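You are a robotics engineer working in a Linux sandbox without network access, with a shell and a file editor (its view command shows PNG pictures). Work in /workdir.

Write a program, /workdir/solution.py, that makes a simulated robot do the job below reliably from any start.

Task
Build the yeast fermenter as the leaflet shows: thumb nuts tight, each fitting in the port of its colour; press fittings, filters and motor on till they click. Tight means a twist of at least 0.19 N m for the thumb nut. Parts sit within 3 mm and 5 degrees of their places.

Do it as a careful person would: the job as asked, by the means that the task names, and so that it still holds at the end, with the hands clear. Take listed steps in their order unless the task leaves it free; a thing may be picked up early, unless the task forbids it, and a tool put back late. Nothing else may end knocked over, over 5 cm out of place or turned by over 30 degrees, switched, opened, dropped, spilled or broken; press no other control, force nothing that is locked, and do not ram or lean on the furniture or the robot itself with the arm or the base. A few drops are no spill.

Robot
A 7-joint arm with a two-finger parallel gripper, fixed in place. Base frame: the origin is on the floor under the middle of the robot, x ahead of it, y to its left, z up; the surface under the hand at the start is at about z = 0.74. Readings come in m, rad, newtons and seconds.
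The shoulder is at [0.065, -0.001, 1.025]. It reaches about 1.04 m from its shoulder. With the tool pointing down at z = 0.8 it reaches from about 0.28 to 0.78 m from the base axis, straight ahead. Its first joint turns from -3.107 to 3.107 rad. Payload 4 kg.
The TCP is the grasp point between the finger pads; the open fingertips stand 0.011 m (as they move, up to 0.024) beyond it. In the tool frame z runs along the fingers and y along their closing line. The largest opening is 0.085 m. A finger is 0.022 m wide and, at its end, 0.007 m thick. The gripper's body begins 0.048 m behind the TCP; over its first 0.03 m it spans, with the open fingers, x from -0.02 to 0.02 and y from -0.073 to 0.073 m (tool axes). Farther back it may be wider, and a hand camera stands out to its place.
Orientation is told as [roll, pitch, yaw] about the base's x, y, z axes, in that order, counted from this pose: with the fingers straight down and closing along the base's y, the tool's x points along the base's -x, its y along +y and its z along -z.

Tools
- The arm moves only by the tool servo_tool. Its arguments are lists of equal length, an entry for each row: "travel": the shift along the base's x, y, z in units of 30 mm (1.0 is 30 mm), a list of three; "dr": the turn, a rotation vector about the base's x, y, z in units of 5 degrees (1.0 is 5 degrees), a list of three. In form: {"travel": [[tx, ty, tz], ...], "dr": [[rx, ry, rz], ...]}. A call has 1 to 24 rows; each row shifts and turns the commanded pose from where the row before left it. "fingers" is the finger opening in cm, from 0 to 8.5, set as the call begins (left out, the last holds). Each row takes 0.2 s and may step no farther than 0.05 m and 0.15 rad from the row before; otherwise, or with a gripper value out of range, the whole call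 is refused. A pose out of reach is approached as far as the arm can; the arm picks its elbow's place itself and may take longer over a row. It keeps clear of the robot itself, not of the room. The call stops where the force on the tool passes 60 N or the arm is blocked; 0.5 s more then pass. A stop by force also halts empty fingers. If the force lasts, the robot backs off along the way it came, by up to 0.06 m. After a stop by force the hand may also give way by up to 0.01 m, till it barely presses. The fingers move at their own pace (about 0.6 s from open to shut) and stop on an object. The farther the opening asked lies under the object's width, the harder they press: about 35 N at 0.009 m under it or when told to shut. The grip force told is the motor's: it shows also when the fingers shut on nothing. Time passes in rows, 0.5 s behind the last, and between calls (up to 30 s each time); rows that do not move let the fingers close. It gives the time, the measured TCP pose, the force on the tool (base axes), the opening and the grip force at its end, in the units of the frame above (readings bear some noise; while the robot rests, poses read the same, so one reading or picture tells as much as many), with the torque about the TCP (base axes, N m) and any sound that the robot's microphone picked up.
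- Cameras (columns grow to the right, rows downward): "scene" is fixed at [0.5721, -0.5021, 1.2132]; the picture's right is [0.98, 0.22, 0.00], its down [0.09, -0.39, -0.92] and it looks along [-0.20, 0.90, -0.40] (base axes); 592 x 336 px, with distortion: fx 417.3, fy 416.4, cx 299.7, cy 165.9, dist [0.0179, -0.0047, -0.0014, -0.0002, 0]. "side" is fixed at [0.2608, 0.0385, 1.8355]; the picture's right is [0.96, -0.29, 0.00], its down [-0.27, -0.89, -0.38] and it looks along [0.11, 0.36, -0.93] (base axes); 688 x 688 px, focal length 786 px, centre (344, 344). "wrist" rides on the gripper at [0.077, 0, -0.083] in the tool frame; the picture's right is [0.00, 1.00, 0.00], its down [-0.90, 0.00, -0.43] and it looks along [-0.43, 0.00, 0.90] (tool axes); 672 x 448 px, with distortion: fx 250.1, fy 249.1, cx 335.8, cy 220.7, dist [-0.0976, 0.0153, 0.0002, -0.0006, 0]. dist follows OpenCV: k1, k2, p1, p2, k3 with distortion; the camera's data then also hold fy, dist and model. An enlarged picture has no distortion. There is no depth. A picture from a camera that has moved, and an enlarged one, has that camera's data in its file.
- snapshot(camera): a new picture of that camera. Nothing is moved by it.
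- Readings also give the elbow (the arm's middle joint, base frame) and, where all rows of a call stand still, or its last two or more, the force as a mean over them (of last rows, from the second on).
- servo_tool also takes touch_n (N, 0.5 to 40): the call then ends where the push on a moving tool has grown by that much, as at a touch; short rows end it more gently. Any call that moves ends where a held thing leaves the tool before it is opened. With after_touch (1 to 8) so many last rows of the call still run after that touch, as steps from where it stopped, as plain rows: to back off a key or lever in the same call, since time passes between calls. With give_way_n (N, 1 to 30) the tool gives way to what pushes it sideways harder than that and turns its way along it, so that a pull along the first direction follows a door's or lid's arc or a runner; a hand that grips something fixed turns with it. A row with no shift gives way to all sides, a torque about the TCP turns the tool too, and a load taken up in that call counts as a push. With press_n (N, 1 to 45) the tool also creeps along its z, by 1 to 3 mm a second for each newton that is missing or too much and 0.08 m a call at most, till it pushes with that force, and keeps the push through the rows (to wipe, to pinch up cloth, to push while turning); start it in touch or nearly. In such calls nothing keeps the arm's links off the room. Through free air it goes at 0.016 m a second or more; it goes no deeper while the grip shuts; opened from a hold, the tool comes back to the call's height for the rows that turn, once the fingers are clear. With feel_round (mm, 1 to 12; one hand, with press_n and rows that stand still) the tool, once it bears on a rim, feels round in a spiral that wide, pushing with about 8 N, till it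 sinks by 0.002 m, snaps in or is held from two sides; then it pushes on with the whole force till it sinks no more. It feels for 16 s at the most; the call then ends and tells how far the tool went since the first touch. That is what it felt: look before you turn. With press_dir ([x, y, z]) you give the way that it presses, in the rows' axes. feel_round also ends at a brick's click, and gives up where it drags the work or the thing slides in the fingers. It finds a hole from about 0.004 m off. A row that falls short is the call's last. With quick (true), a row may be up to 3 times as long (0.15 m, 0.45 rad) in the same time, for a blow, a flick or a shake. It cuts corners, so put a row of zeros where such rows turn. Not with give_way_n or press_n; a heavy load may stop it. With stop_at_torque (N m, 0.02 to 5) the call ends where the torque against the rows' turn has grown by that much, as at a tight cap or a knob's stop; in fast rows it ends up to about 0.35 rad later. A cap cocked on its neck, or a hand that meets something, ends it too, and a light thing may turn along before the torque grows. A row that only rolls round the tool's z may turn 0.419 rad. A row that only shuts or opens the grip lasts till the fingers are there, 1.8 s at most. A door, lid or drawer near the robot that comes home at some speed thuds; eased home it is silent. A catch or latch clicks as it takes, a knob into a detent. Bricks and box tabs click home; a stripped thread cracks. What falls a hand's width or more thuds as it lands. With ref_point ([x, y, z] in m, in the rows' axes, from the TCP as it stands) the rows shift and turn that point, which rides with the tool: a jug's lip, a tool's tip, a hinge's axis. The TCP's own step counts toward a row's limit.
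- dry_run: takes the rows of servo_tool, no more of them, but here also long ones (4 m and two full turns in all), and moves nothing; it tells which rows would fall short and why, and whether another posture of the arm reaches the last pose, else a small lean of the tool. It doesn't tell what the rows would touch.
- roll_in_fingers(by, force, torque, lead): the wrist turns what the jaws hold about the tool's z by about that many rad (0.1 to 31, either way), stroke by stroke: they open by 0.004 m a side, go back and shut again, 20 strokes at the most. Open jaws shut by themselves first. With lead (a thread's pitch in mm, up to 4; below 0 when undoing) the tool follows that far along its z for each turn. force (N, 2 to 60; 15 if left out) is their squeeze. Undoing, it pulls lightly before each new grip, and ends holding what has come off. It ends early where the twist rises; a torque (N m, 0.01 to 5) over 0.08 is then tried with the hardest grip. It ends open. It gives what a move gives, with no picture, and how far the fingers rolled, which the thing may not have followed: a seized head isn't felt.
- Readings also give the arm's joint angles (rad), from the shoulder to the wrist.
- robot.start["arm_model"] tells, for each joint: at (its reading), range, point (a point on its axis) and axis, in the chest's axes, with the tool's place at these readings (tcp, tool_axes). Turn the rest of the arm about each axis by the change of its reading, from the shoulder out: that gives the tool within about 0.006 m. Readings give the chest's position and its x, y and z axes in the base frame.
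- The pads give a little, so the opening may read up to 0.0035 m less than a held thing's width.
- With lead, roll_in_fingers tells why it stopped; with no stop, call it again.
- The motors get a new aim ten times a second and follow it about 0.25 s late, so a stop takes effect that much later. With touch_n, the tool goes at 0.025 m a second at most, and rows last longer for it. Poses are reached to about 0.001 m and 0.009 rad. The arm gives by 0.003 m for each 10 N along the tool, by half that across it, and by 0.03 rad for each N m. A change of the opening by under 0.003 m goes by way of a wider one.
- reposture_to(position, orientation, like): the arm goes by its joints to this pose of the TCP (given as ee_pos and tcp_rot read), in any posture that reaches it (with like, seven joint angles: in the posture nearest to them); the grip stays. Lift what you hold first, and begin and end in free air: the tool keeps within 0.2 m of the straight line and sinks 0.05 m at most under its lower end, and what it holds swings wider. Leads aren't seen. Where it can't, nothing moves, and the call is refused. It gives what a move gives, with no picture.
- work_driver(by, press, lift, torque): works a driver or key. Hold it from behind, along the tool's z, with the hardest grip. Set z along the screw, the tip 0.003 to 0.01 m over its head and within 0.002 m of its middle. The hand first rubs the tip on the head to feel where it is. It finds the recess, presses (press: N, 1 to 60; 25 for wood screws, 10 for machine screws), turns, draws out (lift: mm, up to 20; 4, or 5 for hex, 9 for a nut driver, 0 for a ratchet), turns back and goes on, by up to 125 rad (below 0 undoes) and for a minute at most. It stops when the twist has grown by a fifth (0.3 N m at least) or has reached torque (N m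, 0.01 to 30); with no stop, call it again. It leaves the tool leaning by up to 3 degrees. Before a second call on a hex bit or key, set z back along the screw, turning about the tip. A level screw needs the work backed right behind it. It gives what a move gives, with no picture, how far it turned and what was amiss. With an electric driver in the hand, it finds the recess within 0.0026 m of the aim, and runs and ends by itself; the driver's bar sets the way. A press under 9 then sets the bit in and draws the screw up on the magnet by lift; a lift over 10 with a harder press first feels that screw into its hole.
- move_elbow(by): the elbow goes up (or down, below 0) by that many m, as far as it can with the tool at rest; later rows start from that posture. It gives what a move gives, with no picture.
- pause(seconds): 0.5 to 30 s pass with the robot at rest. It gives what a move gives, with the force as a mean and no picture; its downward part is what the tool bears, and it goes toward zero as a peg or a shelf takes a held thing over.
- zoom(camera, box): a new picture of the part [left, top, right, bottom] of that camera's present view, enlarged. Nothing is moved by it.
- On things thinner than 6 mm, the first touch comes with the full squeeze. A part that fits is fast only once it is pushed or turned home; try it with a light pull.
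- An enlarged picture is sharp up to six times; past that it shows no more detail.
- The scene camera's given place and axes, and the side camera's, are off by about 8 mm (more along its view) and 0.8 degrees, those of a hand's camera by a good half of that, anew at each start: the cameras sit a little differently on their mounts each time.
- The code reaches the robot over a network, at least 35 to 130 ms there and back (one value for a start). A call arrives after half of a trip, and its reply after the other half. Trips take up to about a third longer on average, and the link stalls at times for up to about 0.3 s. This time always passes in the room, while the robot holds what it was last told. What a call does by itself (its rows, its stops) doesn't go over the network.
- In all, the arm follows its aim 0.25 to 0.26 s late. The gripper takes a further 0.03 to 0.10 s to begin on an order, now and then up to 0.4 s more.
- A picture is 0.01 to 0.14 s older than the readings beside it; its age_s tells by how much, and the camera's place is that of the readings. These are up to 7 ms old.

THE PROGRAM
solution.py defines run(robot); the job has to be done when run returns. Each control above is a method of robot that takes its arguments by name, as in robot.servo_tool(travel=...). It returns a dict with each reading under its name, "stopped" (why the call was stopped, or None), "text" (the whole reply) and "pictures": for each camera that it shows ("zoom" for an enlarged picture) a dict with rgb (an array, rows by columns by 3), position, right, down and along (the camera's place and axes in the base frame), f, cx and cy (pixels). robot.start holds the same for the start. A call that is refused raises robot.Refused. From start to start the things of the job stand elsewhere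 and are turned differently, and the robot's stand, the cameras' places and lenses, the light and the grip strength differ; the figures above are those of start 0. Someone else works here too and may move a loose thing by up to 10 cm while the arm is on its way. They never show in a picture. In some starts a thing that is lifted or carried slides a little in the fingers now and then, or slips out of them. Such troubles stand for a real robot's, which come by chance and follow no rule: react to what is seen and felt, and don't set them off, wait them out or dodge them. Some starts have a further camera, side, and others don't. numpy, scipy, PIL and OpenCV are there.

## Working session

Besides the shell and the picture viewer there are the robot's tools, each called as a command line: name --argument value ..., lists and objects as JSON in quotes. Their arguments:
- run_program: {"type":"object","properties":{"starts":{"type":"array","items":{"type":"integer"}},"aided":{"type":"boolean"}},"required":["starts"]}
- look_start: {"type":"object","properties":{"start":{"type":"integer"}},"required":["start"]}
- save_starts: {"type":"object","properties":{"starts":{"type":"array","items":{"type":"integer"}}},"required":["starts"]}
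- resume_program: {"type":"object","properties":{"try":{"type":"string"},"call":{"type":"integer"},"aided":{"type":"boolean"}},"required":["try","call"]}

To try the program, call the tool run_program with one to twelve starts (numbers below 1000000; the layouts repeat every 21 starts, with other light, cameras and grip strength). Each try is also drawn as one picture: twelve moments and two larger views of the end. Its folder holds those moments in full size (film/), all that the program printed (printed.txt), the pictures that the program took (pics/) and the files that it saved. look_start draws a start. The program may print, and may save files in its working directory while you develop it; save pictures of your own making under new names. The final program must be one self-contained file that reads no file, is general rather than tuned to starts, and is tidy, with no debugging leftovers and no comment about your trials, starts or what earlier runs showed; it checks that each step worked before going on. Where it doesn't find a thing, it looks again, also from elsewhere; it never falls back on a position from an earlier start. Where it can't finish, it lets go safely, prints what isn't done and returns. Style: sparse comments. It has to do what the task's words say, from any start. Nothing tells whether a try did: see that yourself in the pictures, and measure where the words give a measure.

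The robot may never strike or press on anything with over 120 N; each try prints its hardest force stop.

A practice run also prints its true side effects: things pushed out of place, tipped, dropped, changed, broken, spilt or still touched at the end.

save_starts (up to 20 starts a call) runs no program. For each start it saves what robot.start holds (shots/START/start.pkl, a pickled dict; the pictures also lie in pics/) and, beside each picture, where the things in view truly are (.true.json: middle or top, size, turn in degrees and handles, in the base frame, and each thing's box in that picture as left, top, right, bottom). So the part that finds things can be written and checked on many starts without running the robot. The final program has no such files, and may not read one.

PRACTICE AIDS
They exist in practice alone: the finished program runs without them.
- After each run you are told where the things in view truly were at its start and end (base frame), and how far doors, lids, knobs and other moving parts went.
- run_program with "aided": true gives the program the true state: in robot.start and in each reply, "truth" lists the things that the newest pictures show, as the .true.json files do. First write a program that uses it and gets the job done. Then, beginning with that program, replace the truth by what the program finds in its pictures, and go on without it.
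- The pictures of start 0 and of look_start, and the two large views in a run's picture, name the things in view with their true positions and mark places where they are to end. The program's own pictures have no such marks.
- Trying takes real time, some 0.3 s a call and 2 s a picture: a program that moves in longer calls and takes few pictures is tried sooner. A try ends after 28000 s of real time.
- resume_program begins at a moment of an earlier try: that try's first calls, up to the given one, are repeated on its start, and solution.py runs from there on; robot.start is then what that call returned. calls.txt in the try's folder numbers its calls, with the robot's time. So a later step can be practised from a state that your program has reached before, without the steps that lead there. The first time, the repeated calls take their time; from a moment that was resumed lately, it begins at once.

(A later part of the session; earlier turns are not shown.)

```bash
cd /workdir; ls; ls src dev; wc -l src/*.py; cat src/a_geo.py src/b_models.py
```

```text
dev
pics
runs
shots
solution.py
src
start0
dev:
L.sh
M0.pkl
M11.pkl
ba0.py
bias.py
build.py
data.py
drops.py
ed.py
exp1.py
exp10.py
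exp11.py
exp2.py
exp3.py
exp4.py
exp5.py
exp6.py
exp7.py
exp8.py
exp9.py
exp_base.py
hooks.py
ins.py
m1.png
m2.png
m3.png
meas.py
meas2.py
meas3.py
mont.py
mount0.npy
refit.py
showlog.py
slides.py
slips.py
src_backup2
t1.py
tab.py
tries.py
vis0.py
widths.py

src:
a_geo.py
b_models.py
c_vision.py
d_arm.py
e_search.py
f_job.py
   93 src/a_geo.py
  128 src/b_models.py
  252 src/c_vision.py
  225 src/d_arm.py
  161 src/e_search.py
  586 src/f_job.py
 1445 total
"""Builds the yeast fermenter of the leaflet. Lengths are in mm and angles in rad."""
from contextlib import suppress
from functools import cached_property, lru_cache, partial
from typing import NamedTuple

import cv2
import numpy as np
from scipy.ndimage import maximum_filter1d
from scipy.signal import fftconvolve
from scipy.spatial.transform import Rotation

BENCH = 740.0
UP = np.array([0.0, 0.0, 1.0])
FINGERS_DOWN = np.diag([-1.0, 1.0, -1.0])


class Trouble(Exception):
    """A step did not work."""


# ---------------------------------------------------------------- geometry

def spin(vector):
    return Rotation.from_rotvec(vector).as_matrix()


def turn(angle):
    return spin([0.0, 0.0, angle])


def twist(matrix):
    return Rotation.from_matrix(matrix).as_rotvec()


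def wrap(angle):
    return (angle + np.pi) % (2 * np.pi) - np.pi


def unit(vector):
    return vector / (np.linalg.norm(vector, axis=-1, keepdims=True) + 1e-12)


def polar(radius, angle, z=0.0):
    return np.stack(np.broadcast_arrays(radius * np.cos(angle), radius * np.sin(angle), z), -1)


def bearing(vector):
    return np.arctan2(vector[1], vector[0])


def gap(a, b):
    return float(np.hypot(a[0] - b[0], a[1] - b[1]))


class Pose:
    def __init__(self, p=(0.0, 0.0, 0.0), R=None):
        self.p = np.array(p, float)
        self.R = np.eye(3) if R is None else R

    def __matmul__(self, other):
        return Pose(self(other.p), self.R @ other.R)

    def __call__(self, points):
        points = np.asarray(points, float)
        return (points.reshape(-1, 3) @ self.R.T + self.p).reshape(points.shape)

    def inv(self):
        return Pose(-self.R.T @ self.p, self.R.T)

    def shifted(self, by):
        return Pose(self.p + by, self.R)

    def raised(self, by):
        return self.shifted(by * UP)

    def turned(self, vector, about):
        R = spin(vector)
        return Pose(R @ (self.p - about) + about, R @ self.R)

    @property
    def yaw(self):
        return bearing(self.R[:, 1]) - np.pi / 2

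    @property
    def lean(self):
        return float(np.arccos(np.clip(self.R[2, 2], -1, 1)))


def hand_axes(yaw, tilt=0.0):
    """Closing line level; a positive tilt points the fingers toward the camera's side."""
    return turn(yaw) @ spin([0.0, tilt, 0.0]) @ FINGERS_DOWN


# ---------------------------------------------------------------- shapes of the parts

class Round:
    """A solid of revolution, from the (radius, height) corners of its section."""
    CELL = 0.2

    def __init__(self, corners, at=(0.0, 0.0, 0.0), clear=False):
        self.corners, self.at = np.array(corners, float), np.array(at, float)
        self.low = self.corners[:, 1].min()
        cells = (self.corners - [0, self.low]) / self.CELL + [0, 2]
        solid = np.zeros((int(cells[:, 1].max()) + 4, int(cells[:, 0].max()) + 4), np.uint8)
        if not clear:
            cv2.fillPoly(solid, [np.round(cells).astype(np.int32)], 1)
        self.solid = cv2.erode(solid, np.ones((4, 4), np.uint8), anchor=(1, 1)) > 0

    def holds(self, points):
        q = points - self.at
        row = np.clip((q[..., 2] - self.low) / self.CELL + 2.5, 0, self.solid.shape[0] - 1)
        col = np.minimum(np.hypot(q[..., 0], q[..., 1]) / self.CELL + 0.5, self.solid.shape[1] - 1)
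        return self.solid[row.astype(int), col.astype(int)]

    def edges(self, eye, step):
        eye = eye - self.at
        for (r, z), (r2, z2) in zip(self.corners, np.roll(self.corners, -1, 0)):
            if r > 0:
                count = int(np.clip(2 * np.pi * r / step, 16, 150))
                around = np.arange(count) * 2 * np.pi / count
                yield polar(r, around, z) + self.at, polar(1.0, around + np.pi / 2)
            if min(r, r2) > 0 and abs(z2 - z) > 2:
                cosine = (r + (r2 - r) / (z2 - z) * (eye[2] - z)) / (np.hypot(*eye[:2]) + 1e-9)
                for side in (-1, 1) if abs(cosine) < 1 else ():
                    angle = bearing(eye) + side * np.arccos(cosine)
                    yield straight(polar(r, angle, z) + self.at, polar(r2, angle, z2) + self.at, step)


def straight(a, b, step):
    count = int(np.ceil(np.linalg.norm(b - a) / step))
    points = a + np.outer((np.arange(count) + 0.5) / count, b - a)
    return points, np.tile(unit(b - a), (count, 1))


class Model:
    """Round solids and loose straight edges; z = 0 is the underside."""

    def __init__(self, *rounds, lines=(), step=1.0):
        self.rounds, self.lines, self.step = rounds, lines, step
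        self.corners = np.concatenate([r.corners + [np.hypot(*r.at[:2]), r.at[2]] for r in rounds]
                                      + [[(np.hypot(*end[:2]), end[2]) for end in line] for line in lines])
        self.radius, self.height = self.corners.max(0)
        self.middle, self.size = self.height / 2 * UP, np.hypot(2 * self.radius, self.height)
        self.posts = [(np.zeros(3), self.radius, lines[0][0][2])] if lines else []
        for shape in rounds:
            steps = shape.corners[[not ((shape.corners >= c).all(1) & (shape.corners != c).any(1)).any() for c in shape.corners]]
            self.posts += [(shape.at, r, z) for r, z in steps]

    def lowest(self, pose):
        return pose.p[2] + (self.corners @ [-np.sin(pose.lean), np.cos(pose.lean)]).min()

    def resting(self, point, R):
        """The pose with the middle over the point and the lowest edge at its height."""
        pose = Pose(point - R @ self.middle, R)
        return pose.raised(point[2] - self.lowest(pose))

    def holds(self, points):
        return np.any([r.holds(points) for r in self.rounds], 0)

    def edges(self, eye):
        found = [edge for r in self.rounds for edge in r.edges(eye, self.step)]
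        found += [straight(a, b, self.step) for a, b in self.lines]
        points, tangents = (np.concatenate(part) for part in zip(*found))
        seen = ~self.holds(sight_lines(points, eye)).any(1)
        return points[seen], tangents[seen]


def sight_lines(points, eye):
    return points[:, None] + unit(eye - points)[:, None] * np.geomspace(0.6, 130, 44)[:, None]


def solid(*corners, at=(0.0, 0.0, 0.0)):
    return Round([(0, corners[0][1]), *corners, (0, corners[-1][1])], at)


def fins(count, inner, outer, thickness, z):
    return [(turn(a) @ [inner, y, z], turn(a) @ [outer, y, z])
            for a in np.arange(count) * 2 * np.pi / count for y in (-thickness / 2, thickness / 2)]


def head(z):
    return [(9.1, z), (9.1, z + 33), (8.2, z + 34)]


def nipple(z):
    return [(4, z), (4, z + 7), (2.5, z + 10)]


STUDS = polar(77.0, np.radians([90, 205, 335]))
COLOURS = ("orange", "green", "yellow", "blue", "red", "white")
PORTS = dict(zip(COLOURS, polar(40.0, np.radians(60 * np.arange(6)), 18.0)))

BASE = Model(
    solid((90, 5), (90, 21), (89, 22), (60.5, 22.2), (55.3, 22.4), (55.3, 25), (51, 30)),
    Round([(11, 30), (11, 57.5), (6.7, 57.5), (4.2, 55), (4.2, 30)]),
    *[solid((4, 22), (4, 144), (3, 144), (3, 160), (2.2, 161), at=stud) for stud in STUDS], step=2.0)
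PLATE = Model(
    Round([(4.5, 0), (66, 0), (66, 7.5), (15, 8), (15, 27.3), (13.5, 29.1), (4.5, 29.2)]),
    *[Round([(9.7, 8), (9.7, 17.7), (7.8, 18), (6.3, 16.3), (6.3, 8)], port * [1, 1, 0]) for port in PORTS.values()],
    *[Round([(3.6, 8), (3.6, 7.9)], stud) for stud in STUDS], step=1.5)
SHAFT = Model(solid((2.5, 0), (4, 2), (4, 28), (7, 28), (7, 34), (4, 34), (4, 131), (2.3, 135)), step=1.5)
IMPELLER = Model(
    Round([(4.2, 1.3), (5.6, 0), (8.7, 0), (8.7, 6), (17.7, 6), (17.7, 8), (8.7, 8), (8.7, 14), (5.6, 14), (4.2, 12.7)]),
    lines=fins(6, 11.5, 24, 1.5, 14))
SPACER = Model(Round([(4.2, 0), (8, 0), (8, 28), (5.6, 28), (4.2, 26.6)]))
GLASS = Model(Round([(55.8, 0), (60, 0), (60, 120), (55.8, 120)], clear=True), step=2.5)
CAGE = Model(*[Round([(51.5, z), (54.5, z), (54.5, z + 10), (51.5, z + 10)]) for z in (5.5, 85.5)],
             lines=fins(4, 47, 53.5, 2, 100) + [(polar(r, a, 100), polar(r, a)) for a in np.arange(4) * np.pi / 2 for r in (47, 53)],
             step=2.5)
GASKET = Model(Round([(60.5, 0), (64.7, 0), (64.7, 12), (55.5, 12), (55.5, 9), (60.5, 9)]), step=2.5)
NUT = Model(Round([(3.2, 0), (6.5, 0), (6.5, 5.5), (12.7, 5.5), (12.7, 16.5), (3.2, 16.5)]))
PROBE = Model(solid((4, 0), (6, 3), (6, 100), *head(100)), step=1.5)
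THIN_PROBE = Model(solid((1.5, 0), (2, 2), (2, 66), (6, 78), (6, 100), *head(100)), step=1.5)
SPARGER = Model(solid((5, 0), (5, 14), (3, 16), (3, 76), (6, 88), (6, 110), *head(110), *nipple(144)), step=1.5)
CONDENSER = Model(solid((4.5, 0), (6, 2), (6, 22), (9, 22), (9, 32), (11, 34), (11, 72), (8.8, 74.3), *nipple(74.3)))
PLUG = Model(solid((4.5, 0), (6, 2), (6, 22), (9.3, 22), (9.3, 41), (8.3, 42)))
FILTER = Model(solid((7.5, 0), (7.5, 13), (15, 14.5), (15, 19.5), (15, 24), (15, 28.7), (3, 31), (3, 37), (3.7, 38.5), (2.3, 43)))
MOTOR = Model(Round([(15.3, 0), (20, 0), (20, 14), (20, 73), (18, 75.5), (5.8, 75.5), (5.8, 81), (2.8, 81),
                     (2.8, 70), (0, 70), (0, 14), (15.3, 14)]))
```

```bash
cd /workdir; cat src/c_vision.py src/d_arm.py
```

```text
# ---------------------------------------------------------------- pictures

CAMERA = Pose([76.8, 0.0, -83.06], spin([0.0, np.radians(-25.5), 0.0]) @ turn(np.pi / 2))


def fingertips(opening):
    """How far the fingertips stand beyond the TCP."""
    return np.sqrt(57.15 ** 2 - (opening / 2 - 5.5) ** 2) - 33.0


def in_hand_body(points, opening):
    x, y, back = abs(points[..., 0]), abs(points[..., 1]) - opening / 2, fingertips(opening) - points[..., 2]
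    pads = (x < 12) & (y > -0.4) & (y < 15) & (back > -1)
    links = (x < 21) & (y > -1.5 - 0.6 * np.maximum(back - 40, 0) * (opening > 20)) & (back > 36)
    links &= (y < 24 + 1.3 * (back - 36)) & (y + opening / 2 < 78)
    return pads | links | ((x < 22) & (y + opening / 2 < 45) & (points[..., 2] < -46))


class Lens:
    def __init__(self, picture):
        self.focal = np.float32([picture["f"], picture.get("fy", picture["f"])])
        self.centre = np.float32([picture["cx"] - 0.5, picture["cy"] - 0.5])
        self.dist = picture.get("dist")
        self.size = np.array(picture["rgb"].shape[1::-1])

    def project(self, points):
        depth = np.maximum(points[..., 2], 1e-3)
        x, y = points[..., 0] / depth, points[..., 1] / depth
        if self.dist is not None:
            k1, k2, p1, p2, k3 = self.dist
            x, y = np.clip(x, -50, 50), np.clip(y, -50, 50)
            r2 = x * x + y * y
            k = 1 + r2 * (k1 + r2 * (k2 + r2 * k3))
            x, y = x * k + 2 * p1 * x * y + p2 * (r2 + 2 * x * x), y * k + p1 * (r2 + 2 * y * y) + 2 * p2 * x * y
        return np.stack([x * self.focal[0] + self.centre[0], y * self.focal[1] + self.centre[1]], -1)

    def shows(self, pixels, border=3):
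        return ((pixels > border) & (pixels < self.size - 1 - border)).all(-1)


def camera_axes(picture):
    u, _, vt = np.linalg.svd(np.column_stack([picture["right"], picture["down"], picture["along"]]))
    return u @ vt


def sample(image, pixels, how=cv2.INTER_LINEAR):
    pixels = np.clip(pixels, -9, 9999).astype(np.float32)
    return cv2.remap(image, pixels, None, how, borderMode=cv2.BORDER_CONSTANT)


def edge_directions(image, floor):
    """Doubled-angle direction of the colour gradient, of length near 1 on any clear edge."""
    gx, gy = (cv2.Sobel(image, cv2.CV_32F, *order, scale=1 / 8) for order in ((1, 0), (0, 1)))
    xx, yy, xy = (cv2.transform(a * b, np.ones((1, 3), np.float32)) for a, b in ((gx, gx), (gy, gy), (gx, gy)))
    strength = xx + yy + floor ** 2
    return cv2.merge([(xx - yy) / strength, 2 * xy / strength])


@lru_cache(maxsize=6)
def smoothed(view):
    return cv2.GaussianBlur(view.rgb.astype(np.float32), (0, 0), 0.7)


@lru_cache(maxsize=3)
def edge_field(view, blur):
    return cv2.GaussianBlur(edge_directions(smoothed(view), 2.0), (0, 0), max(blur, 0.5))


class View:
    """A wrist picture, with the hand's pose and the camera's place on the hand."""

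    def __init__(self, picture, hand, mount, opening):
        self.rgb, self.lens, self.hand, self.opening = picture["rgb"], Lens(picture), hand, opening
        self.mount(mount)

    def mount(self, mount):
        self.camera = self.hand @ mount
        self.to_camera = self.camera.inv()

    def project(self, points):
        return self.lens.project(self.to_camera(points))

    def scale(self, point):
        return self.lens.focal[0] / max(self.to_camera(point)[2], 20.0)

    def shows(self, points):
        """Which of the points lie in the picture, and not behind the hand."""
        shown = self.lens.shows(self.project(points))
        out = points[shown] - self.camera.p
        depths = np.minimum(np.linspace(30, 170, 36), np.linalg.norm(out, axis=1, keepdims=True) - 0.6)
        rays = self.camera.p + unit(out)[:, None] * depths[..., None]
        shown[shown] = ~in_hand_body(self.hand.inv()(rays), self.opening).any(1)
        return shown

    def outline(self, model, pose, hiding=()):
        """The model's edges that this view should show, in the model's axes."""
        points, tangents = model.edges(pose.inv()(self.camera.p))
        rays = sight_lines(pose(points), self.camera.p)
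        seen = self.shows(pose(points))
        for other, place in hiding:
            seen &= ~other.holds(place.inv()(rays)).any(1)
        return points[seen], tangents[seen]

    def normals(self, points, tangents):
        pixels = self.project(points)
        along = unit(self.project(points + 0.05 * tangents) - pixels)
        return pixels, np.stack([-along[..., 1], along[..., 0]], -1)

    def agreement(self, points, tangents, places, blur):
        """For each row of places, how well edges run there as they do at the points."""
        n = self.normals(points, tangents)[1]
        seen = sample(edge_field(self, round(blur, 1)), self.lens.project(places))
        return seen[..., 0] @ (n[:, 0] ** 2 - n[:, 1] ** 2) + seen[..., 1] @ (2 * n[:, 0] * n[:, 1])

    def snap(self, points, tangents, reach):
        """The nearest strong edge across each point: pixels, normals and weights."""
        pixels, n = self.normals(points, tangents)
        along = np.stack([n[:, 1], -n[:, 0]], 1)
        steps = np.arange(-np.ceil(1.5 * reach) - 1, np.ceil(1.5 * reach) + 1.1, 0.5)
        across = pixels[:, None] + n[:, None] * steps[:, None]
        colours = sum(sample(smoothed(self), across + along[:, None] * k, cv2.INTER_CUBIC) for k in (-1.5, 0, 1.5)) / 3
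        slope, steps = np.linalg.norm(colours[:, 2:] - colours[:, :-2], axis=2), steps[1:-1]
        peak = np.zeros(slope.shape, bool)
        peak[:, 1:-1] = (slope[:, 1:-1] >= slope[:, 2:]) & (slope[:, 1:-1] > slope[:, :-2])
        peak &= self.lens.shows(across[:, 1:-1], 2)
        best = (peak * np.sqrt(slope) * np.exp(-0.5 * (steps / reach) ** 2)).argmax(1).clip(1, len(steps) - 2)
        rows = np.arange(len(best))
        before, top, after = (slope[rows, best + k] for k in (-1, 0, 1))
        offset = steps[best] + 0.25 * (before - after) / np.minimum(before - 2 * top + after, -1e-6)
        found = peak[rows, best]
        return pixels + n * np.where(found, offset, 0)[:, None], n, found * np.clip((top - 1.0) / 3, 0, 1)


def best_views(views, points, count):
    worth = {view: view.shows(points).mean() ** 2 * view.scale(points.mean(0)) for view in views}
    return [view for view in sorted(worth, key=worth.get)[-count:] if worth[view]]


def settle(residuals, x, weights, tolerance):
    """Robust least squares; x is in units of its prior spread."""
    for _ in range(3):
        r = residuals(x)
        J = np.stack([(residuals(x + 1e-3 * e) - r) / 1e-3 for e in np.eye(len(x))], 1)
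        w = weights / (1 + (r / tolerance) ** 2) ** 2
        x = x - np.linalg.solve(J.T @ (J * w[:, None]) + np.eye(len(x)), J.T @ (w * r) + x)
    return x


class Freedom:
    """How far a pose may be off: shifts and turns in the given axes, about a pivot."""

    def __init__(self, pose, spread, axes=np.eye(3), pivot=None):
        self.pose, self.spread, self.axes = pose, np.array(spread, float), axes
        self.pivot = pose.p if pivot is None else pivot

    def at(self, change):
        return self.pose.turned(self.axes @ change[3:], self.pivot).shifted(self.axes @ change[:3])

    def scores(self, views, model, changes, blur, hiding=()):
        R = spin(changes[:, 3:] @ self.axes.T)
        origins = R @ (self.pose.p - self.pivot) + self.pivot + changes[:, :3] @ self.axes.T
        score = np.zeros(len(changes))
        for view in views:
            points, tangents = view.outline(model, self.pose, hiding)
            if len(points):
                stride = 1 + len(points) // 200
                points, tangents = points[::stride], tangents[::stride]
                turns = (view.to_camera.R @ R @ self.pose.R).astype(np.float32)
                for rows in np.array_split(np.arange(len(R)), 1 + len(R) // 2000):
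                    places = (turns[rows].reshape(-1, 3) @ points.T.astype(np.float32)).reshape(len(rows), 3, -1)
                    places += view.to_camera(origins[rows])[..., None]
                    score[rows] += stride * view.agreement(self.pose(points), tangents @ self.pose.R.T, np.swapaxes(places, 1, 2),
                                                           blur * view.scale(self.pose(points.mean(0))))
        return score


def grid(*ranges):
    """All combinations of changes, from a (reach, step) or None for each of the six freedoms."""
    axes = [np.zeros(1) if r is None else np.arange(-int(r[0] / r[1]), int(r[0] / r[1]) + 1) * r[1] for r in ranges]
    return np.stack(np.meshgrid(*axes, indexing="ij"), -1).reshape(-1, 6)


def refine(views, model, freedom, change, hiding=(), reaches=(1.2, 0.7, 0.4, 0.3)):
    """Pulls the model onto the edges; gives its pose and the share of its edges that are there."""
    x = change / np.maximum(freedom.spread, 1e-9)
    shown = [(view, *view.outline(model, freedom.at(change), hiding)) for view in views]
    shown = [(view, points, tangents) for view, points, tangents in shown if len(points) > 15]
    if not shown:
        return freedom.pose, 0.0
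    scales = [view.scale(freedom.at(change)(points.mean(0))) for view, points, _ in shown]
    for reach in reaches:
        pose = freedom.at(x * freedom.spread)
        snapped = [view.snap(pose(points), tangents @ pose.R.T, max(reach * scale, 1.2))
                   for (view, points, tangents), scale in zip(shown, scales)]

        def residuals(x):
            moved = freedom.at(x * freedom.spread)
            return np.concatenate([((view.project(moved(points)) - pixels) * n).sum(1) / max(0.3 * scale, 1.0)
                                   for (view, points, _), (pixels, n, _), scale in zip(shown, snapped, scales)])

        weights = np.concatenate([w for _, _, w in snapped])
        x = settle(residuals, x, weights, max(reach / 0.3, 1.0))
    return freedom.at(x * freedom.spread), float(np.mean(weights * (abs(residuals(x)) < 0.9)))


def fit(views, model, freedom, changes=None, blur=0.6, hiding=(), tries=3):
    """Refines the best few of the changes."""
    starts = [np.zeros(6)]
    if changes is not None:
        score, lever = freedom.scores(views, model, changes, blur, hiding), 0.4 * model.height + model.radius
        starts = []
        while len(starts) < tries and score.max() > -np.inf:
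            starts.append(changes[score.argmax()])
            score[(abs(changes - starts[-1]) * np.repeat([1, lever], 3)).max(1) < 3.5 * blur] = -np.inf
    return max((refine(views, model, freedom, start, hiding) for start in starts), key=lambda found: found[1])


def calibrate(views, model, pose, mount):
    """The camera's place on the hand, from several views of one still thing."""
    spread = np.array([6, 6, 9, 0.01, 0.01, 0.01, 5, 5, 0.5, 0, 0, 0.05])
    freedom = Freedom(pose, spread[6:])

    def apply(x):
        change = x * spread
        moved = mount @ Pose(change[:3], spin(change[3:6]))
        for view in views:
            view.mount(moved)
        return moved, freedom.at(change[6:])

    # Each view is matched by itself first, since the camera's error displaces the thing differently in each.
    x, snapped, shown = np.zeros(12), [], []
    for view in views:
        alone = Freedom(pose, [9, 9, 9, 0.02, 0.02, 0.05])
        seen, _ = fit([view], model, alone, grid((15, 1.5), (15, 1.5), (6, 6), None, None, (0.04, 0.04)), 1.1)
        shown.append(view.outline(model, seen))
        snapped.append(view.snap(seen(shown[-1][0]), shown[-1][1] @ seen.R.T, 1.5))

    def residuals(x):
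        seen = apply(x)[1]
        return np.concatenate([((view.project(seen(points)) - pixels) * n).sum(1)
                               for view, (points, _), (pixels, n, _) in zip(views, shown, snapped)])

    for tolerance in (50, 6, 2, 1, 1):
        weights = np.concatenate([w for _, _, w in snapped])
        x = settle(residuals, x, weights, tolerance)
        moved, seen = apply(x)
        if tolerance <= 2:
            snapped = [view.snap(seen(points), tangents @ seen.R.T, 1.3) for view, (points, tangents) in zip(views, shown)]
    still = Freedom(seen, np.zeros(6))
    return moved, seen, min(refine([view], model, still, np.zeros(6), reaches=(0.3,))[1] for view in views)


# ---------------------------------------------------------------- the arm

SHOULDER = np.array([60.0, 0.0, 1025.0])
UPPER_ARM, FOREARM, WRIST = 420.8, 314.4, 309.5


def wrist_roll(hand):
    """About what the last joint reads at this pose."""
    return wrap(np.pi + hand.yaw - bearing(hand.p - SHOULDER))


def reach_margin(hand):
    """How far the pose lies inside the arm's reach."""
    out = hand.p - WRIST * hand.R[:, 2] - SHOULDER
    length = np.linalg.norm(out)
    bend = np.arccos(np.clip((length ** 2 + FOREARM ** 2 - UPPER_ARM ** 2) / (2 * length * FOREARM), -1, 1))
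    forearm = polar(1.0, bearing(out)) * np.cos(slope := np.arcsin(out[2] / length) - bend) + UP * np.sin(slope)
    flex = np.arccos(np.clip(forearm @ hand.R[:, 2], -1, 1))
    return min(UPPER_ARM + FOREARM - 8 - length, length - 255, 200 * (2.0 - flex))


def hand_cloud(opening):
    """Points on the outside of the hand, in tool axes."""
    tip, half = fingertips(opening), opening / 2
    finger = [(11, half, tip - 36), (11, half, tip), (11, half + 7, tip), (11, half + 13.5, tip - 8),
              (11, half + 14, tip - 30), (19, half + 16, tip - 38), (14, half + 34, tip - 42),
              (14, 64 + 0.13 * opening, -62), (14, 64 + 0.13 * opening, -85)]
    knuckle = [(19, half + 1, tip - 38), (19, 13, -48), (20, 0, -48), (38, 0, -78)]
    points = [straight(np.multiply(a, [sx, sy, 1.0]), np.multiply(b, [sx, sy, 1.0]) + 1e-3, 7)[0]
              for chain in (finger, knuckle) for a, b in zip(chain, chain[1:]) for sx in (-1, 0, 1) for sy in (-1, 1)]
    points += [np.multiply(finger[1:3], [sx, sy, 1]) for sx in (-1, 1) for sy in (-1, 1)]
    around = np.arange(24) * np.pi / 12
    points += [polar(r, around, z) for r, z in ((40, -80), (44, -110), (47, -150), (48, -200), (48, -260))]
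    points += [np.array([(x, y, z) for x in np.linspace(45, 100, 7) for y in np.linspace(-20, 20, 5) for z in (-66, -110)])]
    return np.concatenate(points)


def beside(points, obstacles):
    """How far each point lies beside and above each upright capsule (x1, y1, x2, y2, radius, top)."""
    o = np.array(obstacles).reshape(-1, 6)
    run = o[:, 2:4] - o[:, :2]

    def side(points):
        q = points[:, None, :2] - o[:, :2]
        t = np.clip((q * run).sum(-1) / ((run * run).sum(-1) + 1e-9), 0, 1)
        return np.linalg.norm(q - t[..., None] * run, axis=-1) - o[:, 4]

    middle = points.mean(0)
    near = side(middle[None])[0] < np.hypot(*(points - middle)[:, :2].T).max() + 30
    near &= o[:, 5] > points[:, 2].min() - 30
    o, run = o[near], run[near]
    return side(points), points[:, 2:] - o[:, 5]


def clearance(points, obstacles):
    side, above = beside(points, obstacles)
    apart = np.where((side > 0) & (above > 0), np.hypot(side, above), np.maximum(side, above))
    return apart.min(initial=30.0)


def rise_needed(points, obstacles):
    side, above = beside(points, obstacles)
    return np.max(18 - above[side < 20], initial=BENCH + 20 - points[:, 2].min())


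def paced(corners, step):
    """Rows along a chain of poses, with a gentle start and stop."""
    pairs = list(zip(corners, corners[1:]))
    turns = [twist(b.R @ a.R.T) for a, b in pairs]
    costs = [max(np.linalg.norm(b.p - a.p) / step, np.linalg.norm(w) / 0.14, 1e-6) for (a, b), w in zip(pairs, turns)]
    marks = np.concatenate([[0], np.cumsum(costs)])
    if marks[-1] < 0.01:
        return []
    shares = np.ones(int(np.ceil(marks[-1])) + 1)
    shares[[0, -1]] = 0.5
    poses = []
    for mark in np.cumsum(shares) / shares.sum() * marks[-1]:
        k = min(np.searchsorted(marks, mark), len(pairs)) - 1
        (a, b), s = pairs[k], (mark - marks[k]) / costs[k]
        poses.append(Pose(a.p + (b.p - a.p) * s, spin(turns[k] * s) @ a.R))
    return poses


class Arm:
    def __init__(self, robot):
        self.robot, self.reply = robot, robot.start
        self.aim = self.hand
        self.mount = CAMERA
        self.lens = Lens(robot.start["pictures"]["wrist"])
        self.heard = ""

    @property
    def hand(self):
        R = Rotation.from_euler("xyz", self.reply["tcp_rot"]).as_matrix() @ FINGERS_DOWN
        return Pose(np.array(self.reply["ee_pos"]) * 1000, R)

    @property
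    def opening(self):
        return self.reply["grip_width"] * 1000

    @property
    def force(self):
        return np.array(self.reply.get("mean force", self.reply["force"]))

    def call(self, control, **arguments):
        try:
            self.reply = getattr(self.robot, control)(**arguments)
        except self.robot.Refused as refusal:
            raise Trouble(f"{control} was refused: {refusal}") from None
        self.heard += self.reply["text"]
        return self.reply

    def follow(self, poses, opening=None, **options):
        """Moves through the poses, one to a row; tells why it stopped short, if it did."""
        if opening is not None:
            options["fingers"] = float(np.clip(opening, 0, 85)) / 10
        for first in range(0, len(poses), 24):
            chain = [self.aim, *poses[first:first + 24]]
            self.call("servo_tool", **options,
                      travel=[((b.p - a.p) / 30).tolist() for a, b in zip(chain, chain[1:])],
                      dr=[(twist(b.R @ a.R.T) / np.radians(5)).tolist() for a, b in zip(chain, chain[1:])])
            hand, self.aim = self.hand, chain[-1]
            if (self.reply["stopped"] or "press_n" in options or abs(hand.p - self.aim.p).max() > 3
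                    or abs(twist(hand.R @ self.aim.R.T)).max() > 0.03):
                self.aim = hand
            if self.reply["stopped"]:
                break
        return self.reply["stopped"]

    def line(self, goal, step=40.0, rest=0, **options):
        start = self.aim
        shift, rotation = goal.p - start.p, twist(goal.R @ start.R.T)
        rows = int(max(1, np.ceil(np.linalg.norm(shift) / step), np.ceil(np.linalg.norm(rotation) / 0.12)))
        poses = [Pose(start.p + shift * k / rows, spin(rotation * k / rows) @ start.R) for k in range(1, rows + 1)]
        return self.follow(poses + [goal] * rest, **options)

    def fingers(self, opening):
        self.follow([self.aim], opening)

    def settle_at(self, goal, tolerance):
        """Goes to the goal and takes out what the arm misses it by, sideways."""
        if self.aim.p[2] - goal.p[2] > 25:
            self.descend(self.aim.p[2] - goal.p[2] - 15, 8)
        self.line(goal, 20, rest=2)
        for _ in range(4):
            miss = (goal.p - self.hand.p) * [1, 1, 0]
            if abs(miss).max() < tolerance:
                break
            self.line(self.aim.shifted(0.7 * miss), rest=2)

    def descend(self, depth, touch):
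        """Straight down, slowly at both ends, till the hand touches; tells if it did."""
        slow = np.arange(0.0, 12.0, 2.0)
        depths = np.unique(np.clip(np.concatenate([slow + 2, np.arange(12, depth - 10, 30), depth - slow]), 0, depth))
        return self.follow([self.aim.raised(-d) for d in depths], touch_n=touch)

    def way(self, goal, heights):
        """Poses across to the goal at these heights, turning the way that the wrist allows."""
        start = self.aim
        roll = self.reply["joint angles"][6]
        roll += wrap(wrist_roll(start) - roll)
        swing = wrap(bearing(goal.p - SHOULDER) - bearing(start.p - SHOULDER))
        yaw = wrist_roll(goal) - roll + swing
        leans = [turn(-pose.yaw) @ pose.R for pose in (start, goal)]
        tipping = twist(leans[1] @ leans[0].T)
        poses = []
        for s, z in zip(np.linspace(0, 1, len(heights)), heights):
            p = start.p + (goal.p - start.p) * s
            pose = Pose([*p[:2], z], turn(start.yaw + yaw * s) @ spin(tipping * s) @ leans[0])
            outward = polar(2.0, bearing(p - SHOULDER)) * (1 if gap(p, SHOULDER) < 400 else -1)
            for _ in range(80):
                if reach_margin(pose) < 0:
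                    pose = pose.shifted(outward)
            poses.append(pose)
        return poses

    def travel(self, goal, body, obstacles, laden, **options):
        """Takes the body (points in tool axes) over the obstacles; a load goes calmly and no higher than it must."""
        heights = np.linspace(self.aim.p[2], goal.p[2], 31)
        if laden:
            heights[:] = heights.min()
        for _ in range(4):
            way = self.way(goal, heights)
            rises = np.array([rise_needed(pose(body), obstacles) for pose in way])
            if rises.max() < 0.5:
                break
            needed = maximum_filter1d((heights + rises) * (rises > 0), 3 if laden else 61)
            heights = np.maximum(heights, needed)
        heights = np.minimum(np.maximum.accumulate(heights), np.maximum.accumulate(heights[::-1])[::-1])
        way = self.way(goal, heights)
        legs = [[self.aim, *way, goal]] if laden else [[self.aim, way[0]], way, [way[-1], goal]]
        rows = [row for leg in legs for row in paced(leg, 22 if laden else 44)]
        if self.follow(rows + [goal] * 3, **options):
            raise Trouble(f"the arm stopped on its way: {self.reply['stopped']}")
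        if abs(self.reply["joint angles"][2]) > 0.6:
            self.call("move_elbow", by=0.3)
            self.aim = self.hand
            self.line(goal, rest=3)

    def reposture(self, goals):
        """Goes to the first goal that it can, with the elbow up and the wrist in the middle of its range."""
        for goal in goals:
            like = [float(bearing(goal.p - SHOULDER)), 0.3, 0.0, 1.4, 0.0, 1.3, float(wrist_roll(goal))]
            orientation = Rotation.from_matrix(goal.R @ FINGERS_DOWN).as_euler("xyz")
            with suppress(Trouble):
                self.call("reposture_to", position=(goal.p / 1000).tolist(), orientation=orientation.tolist(), like=like)
                self.aim = self.hand
                return

    def view_of(self, points):
        """A wrist picture, enlarged to show just these points."""
        pixels = self.lens.project((self.hand @ self.mount).inv()(points))
        low, high = np.clip(pixels.min(0), 0, self.lens.size), np.clip(pixels.max(0), 0, self.lens.size)
        return self.view((low + high) / 2 / self.lens.size, np.clip(((high - low) / self.lens.size).max(), 1 / 6, 1))

    def view(self, middle=(0.5, 0.5), share=1.0):
        if share > 0.95:
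            picture = self.robot.snapshot(camera="wrist")["pictures"]["wrist"]
        else:
            middle = np.clip(middle, share / 2, 1 - share / 2)
            box = np.concatenate([(middle + side * share / 2) * self.lens.size for side in (-1, 1)])
            picture = self.robot.zoom(camera="wrist", box=box.round().astype(int).tolist())["pictures"]["zoom"]
        return View(picture, Pose(self.hand.p, camera_axes(picture) @ CAMERA.R.T), self.mount, self.opening)
```

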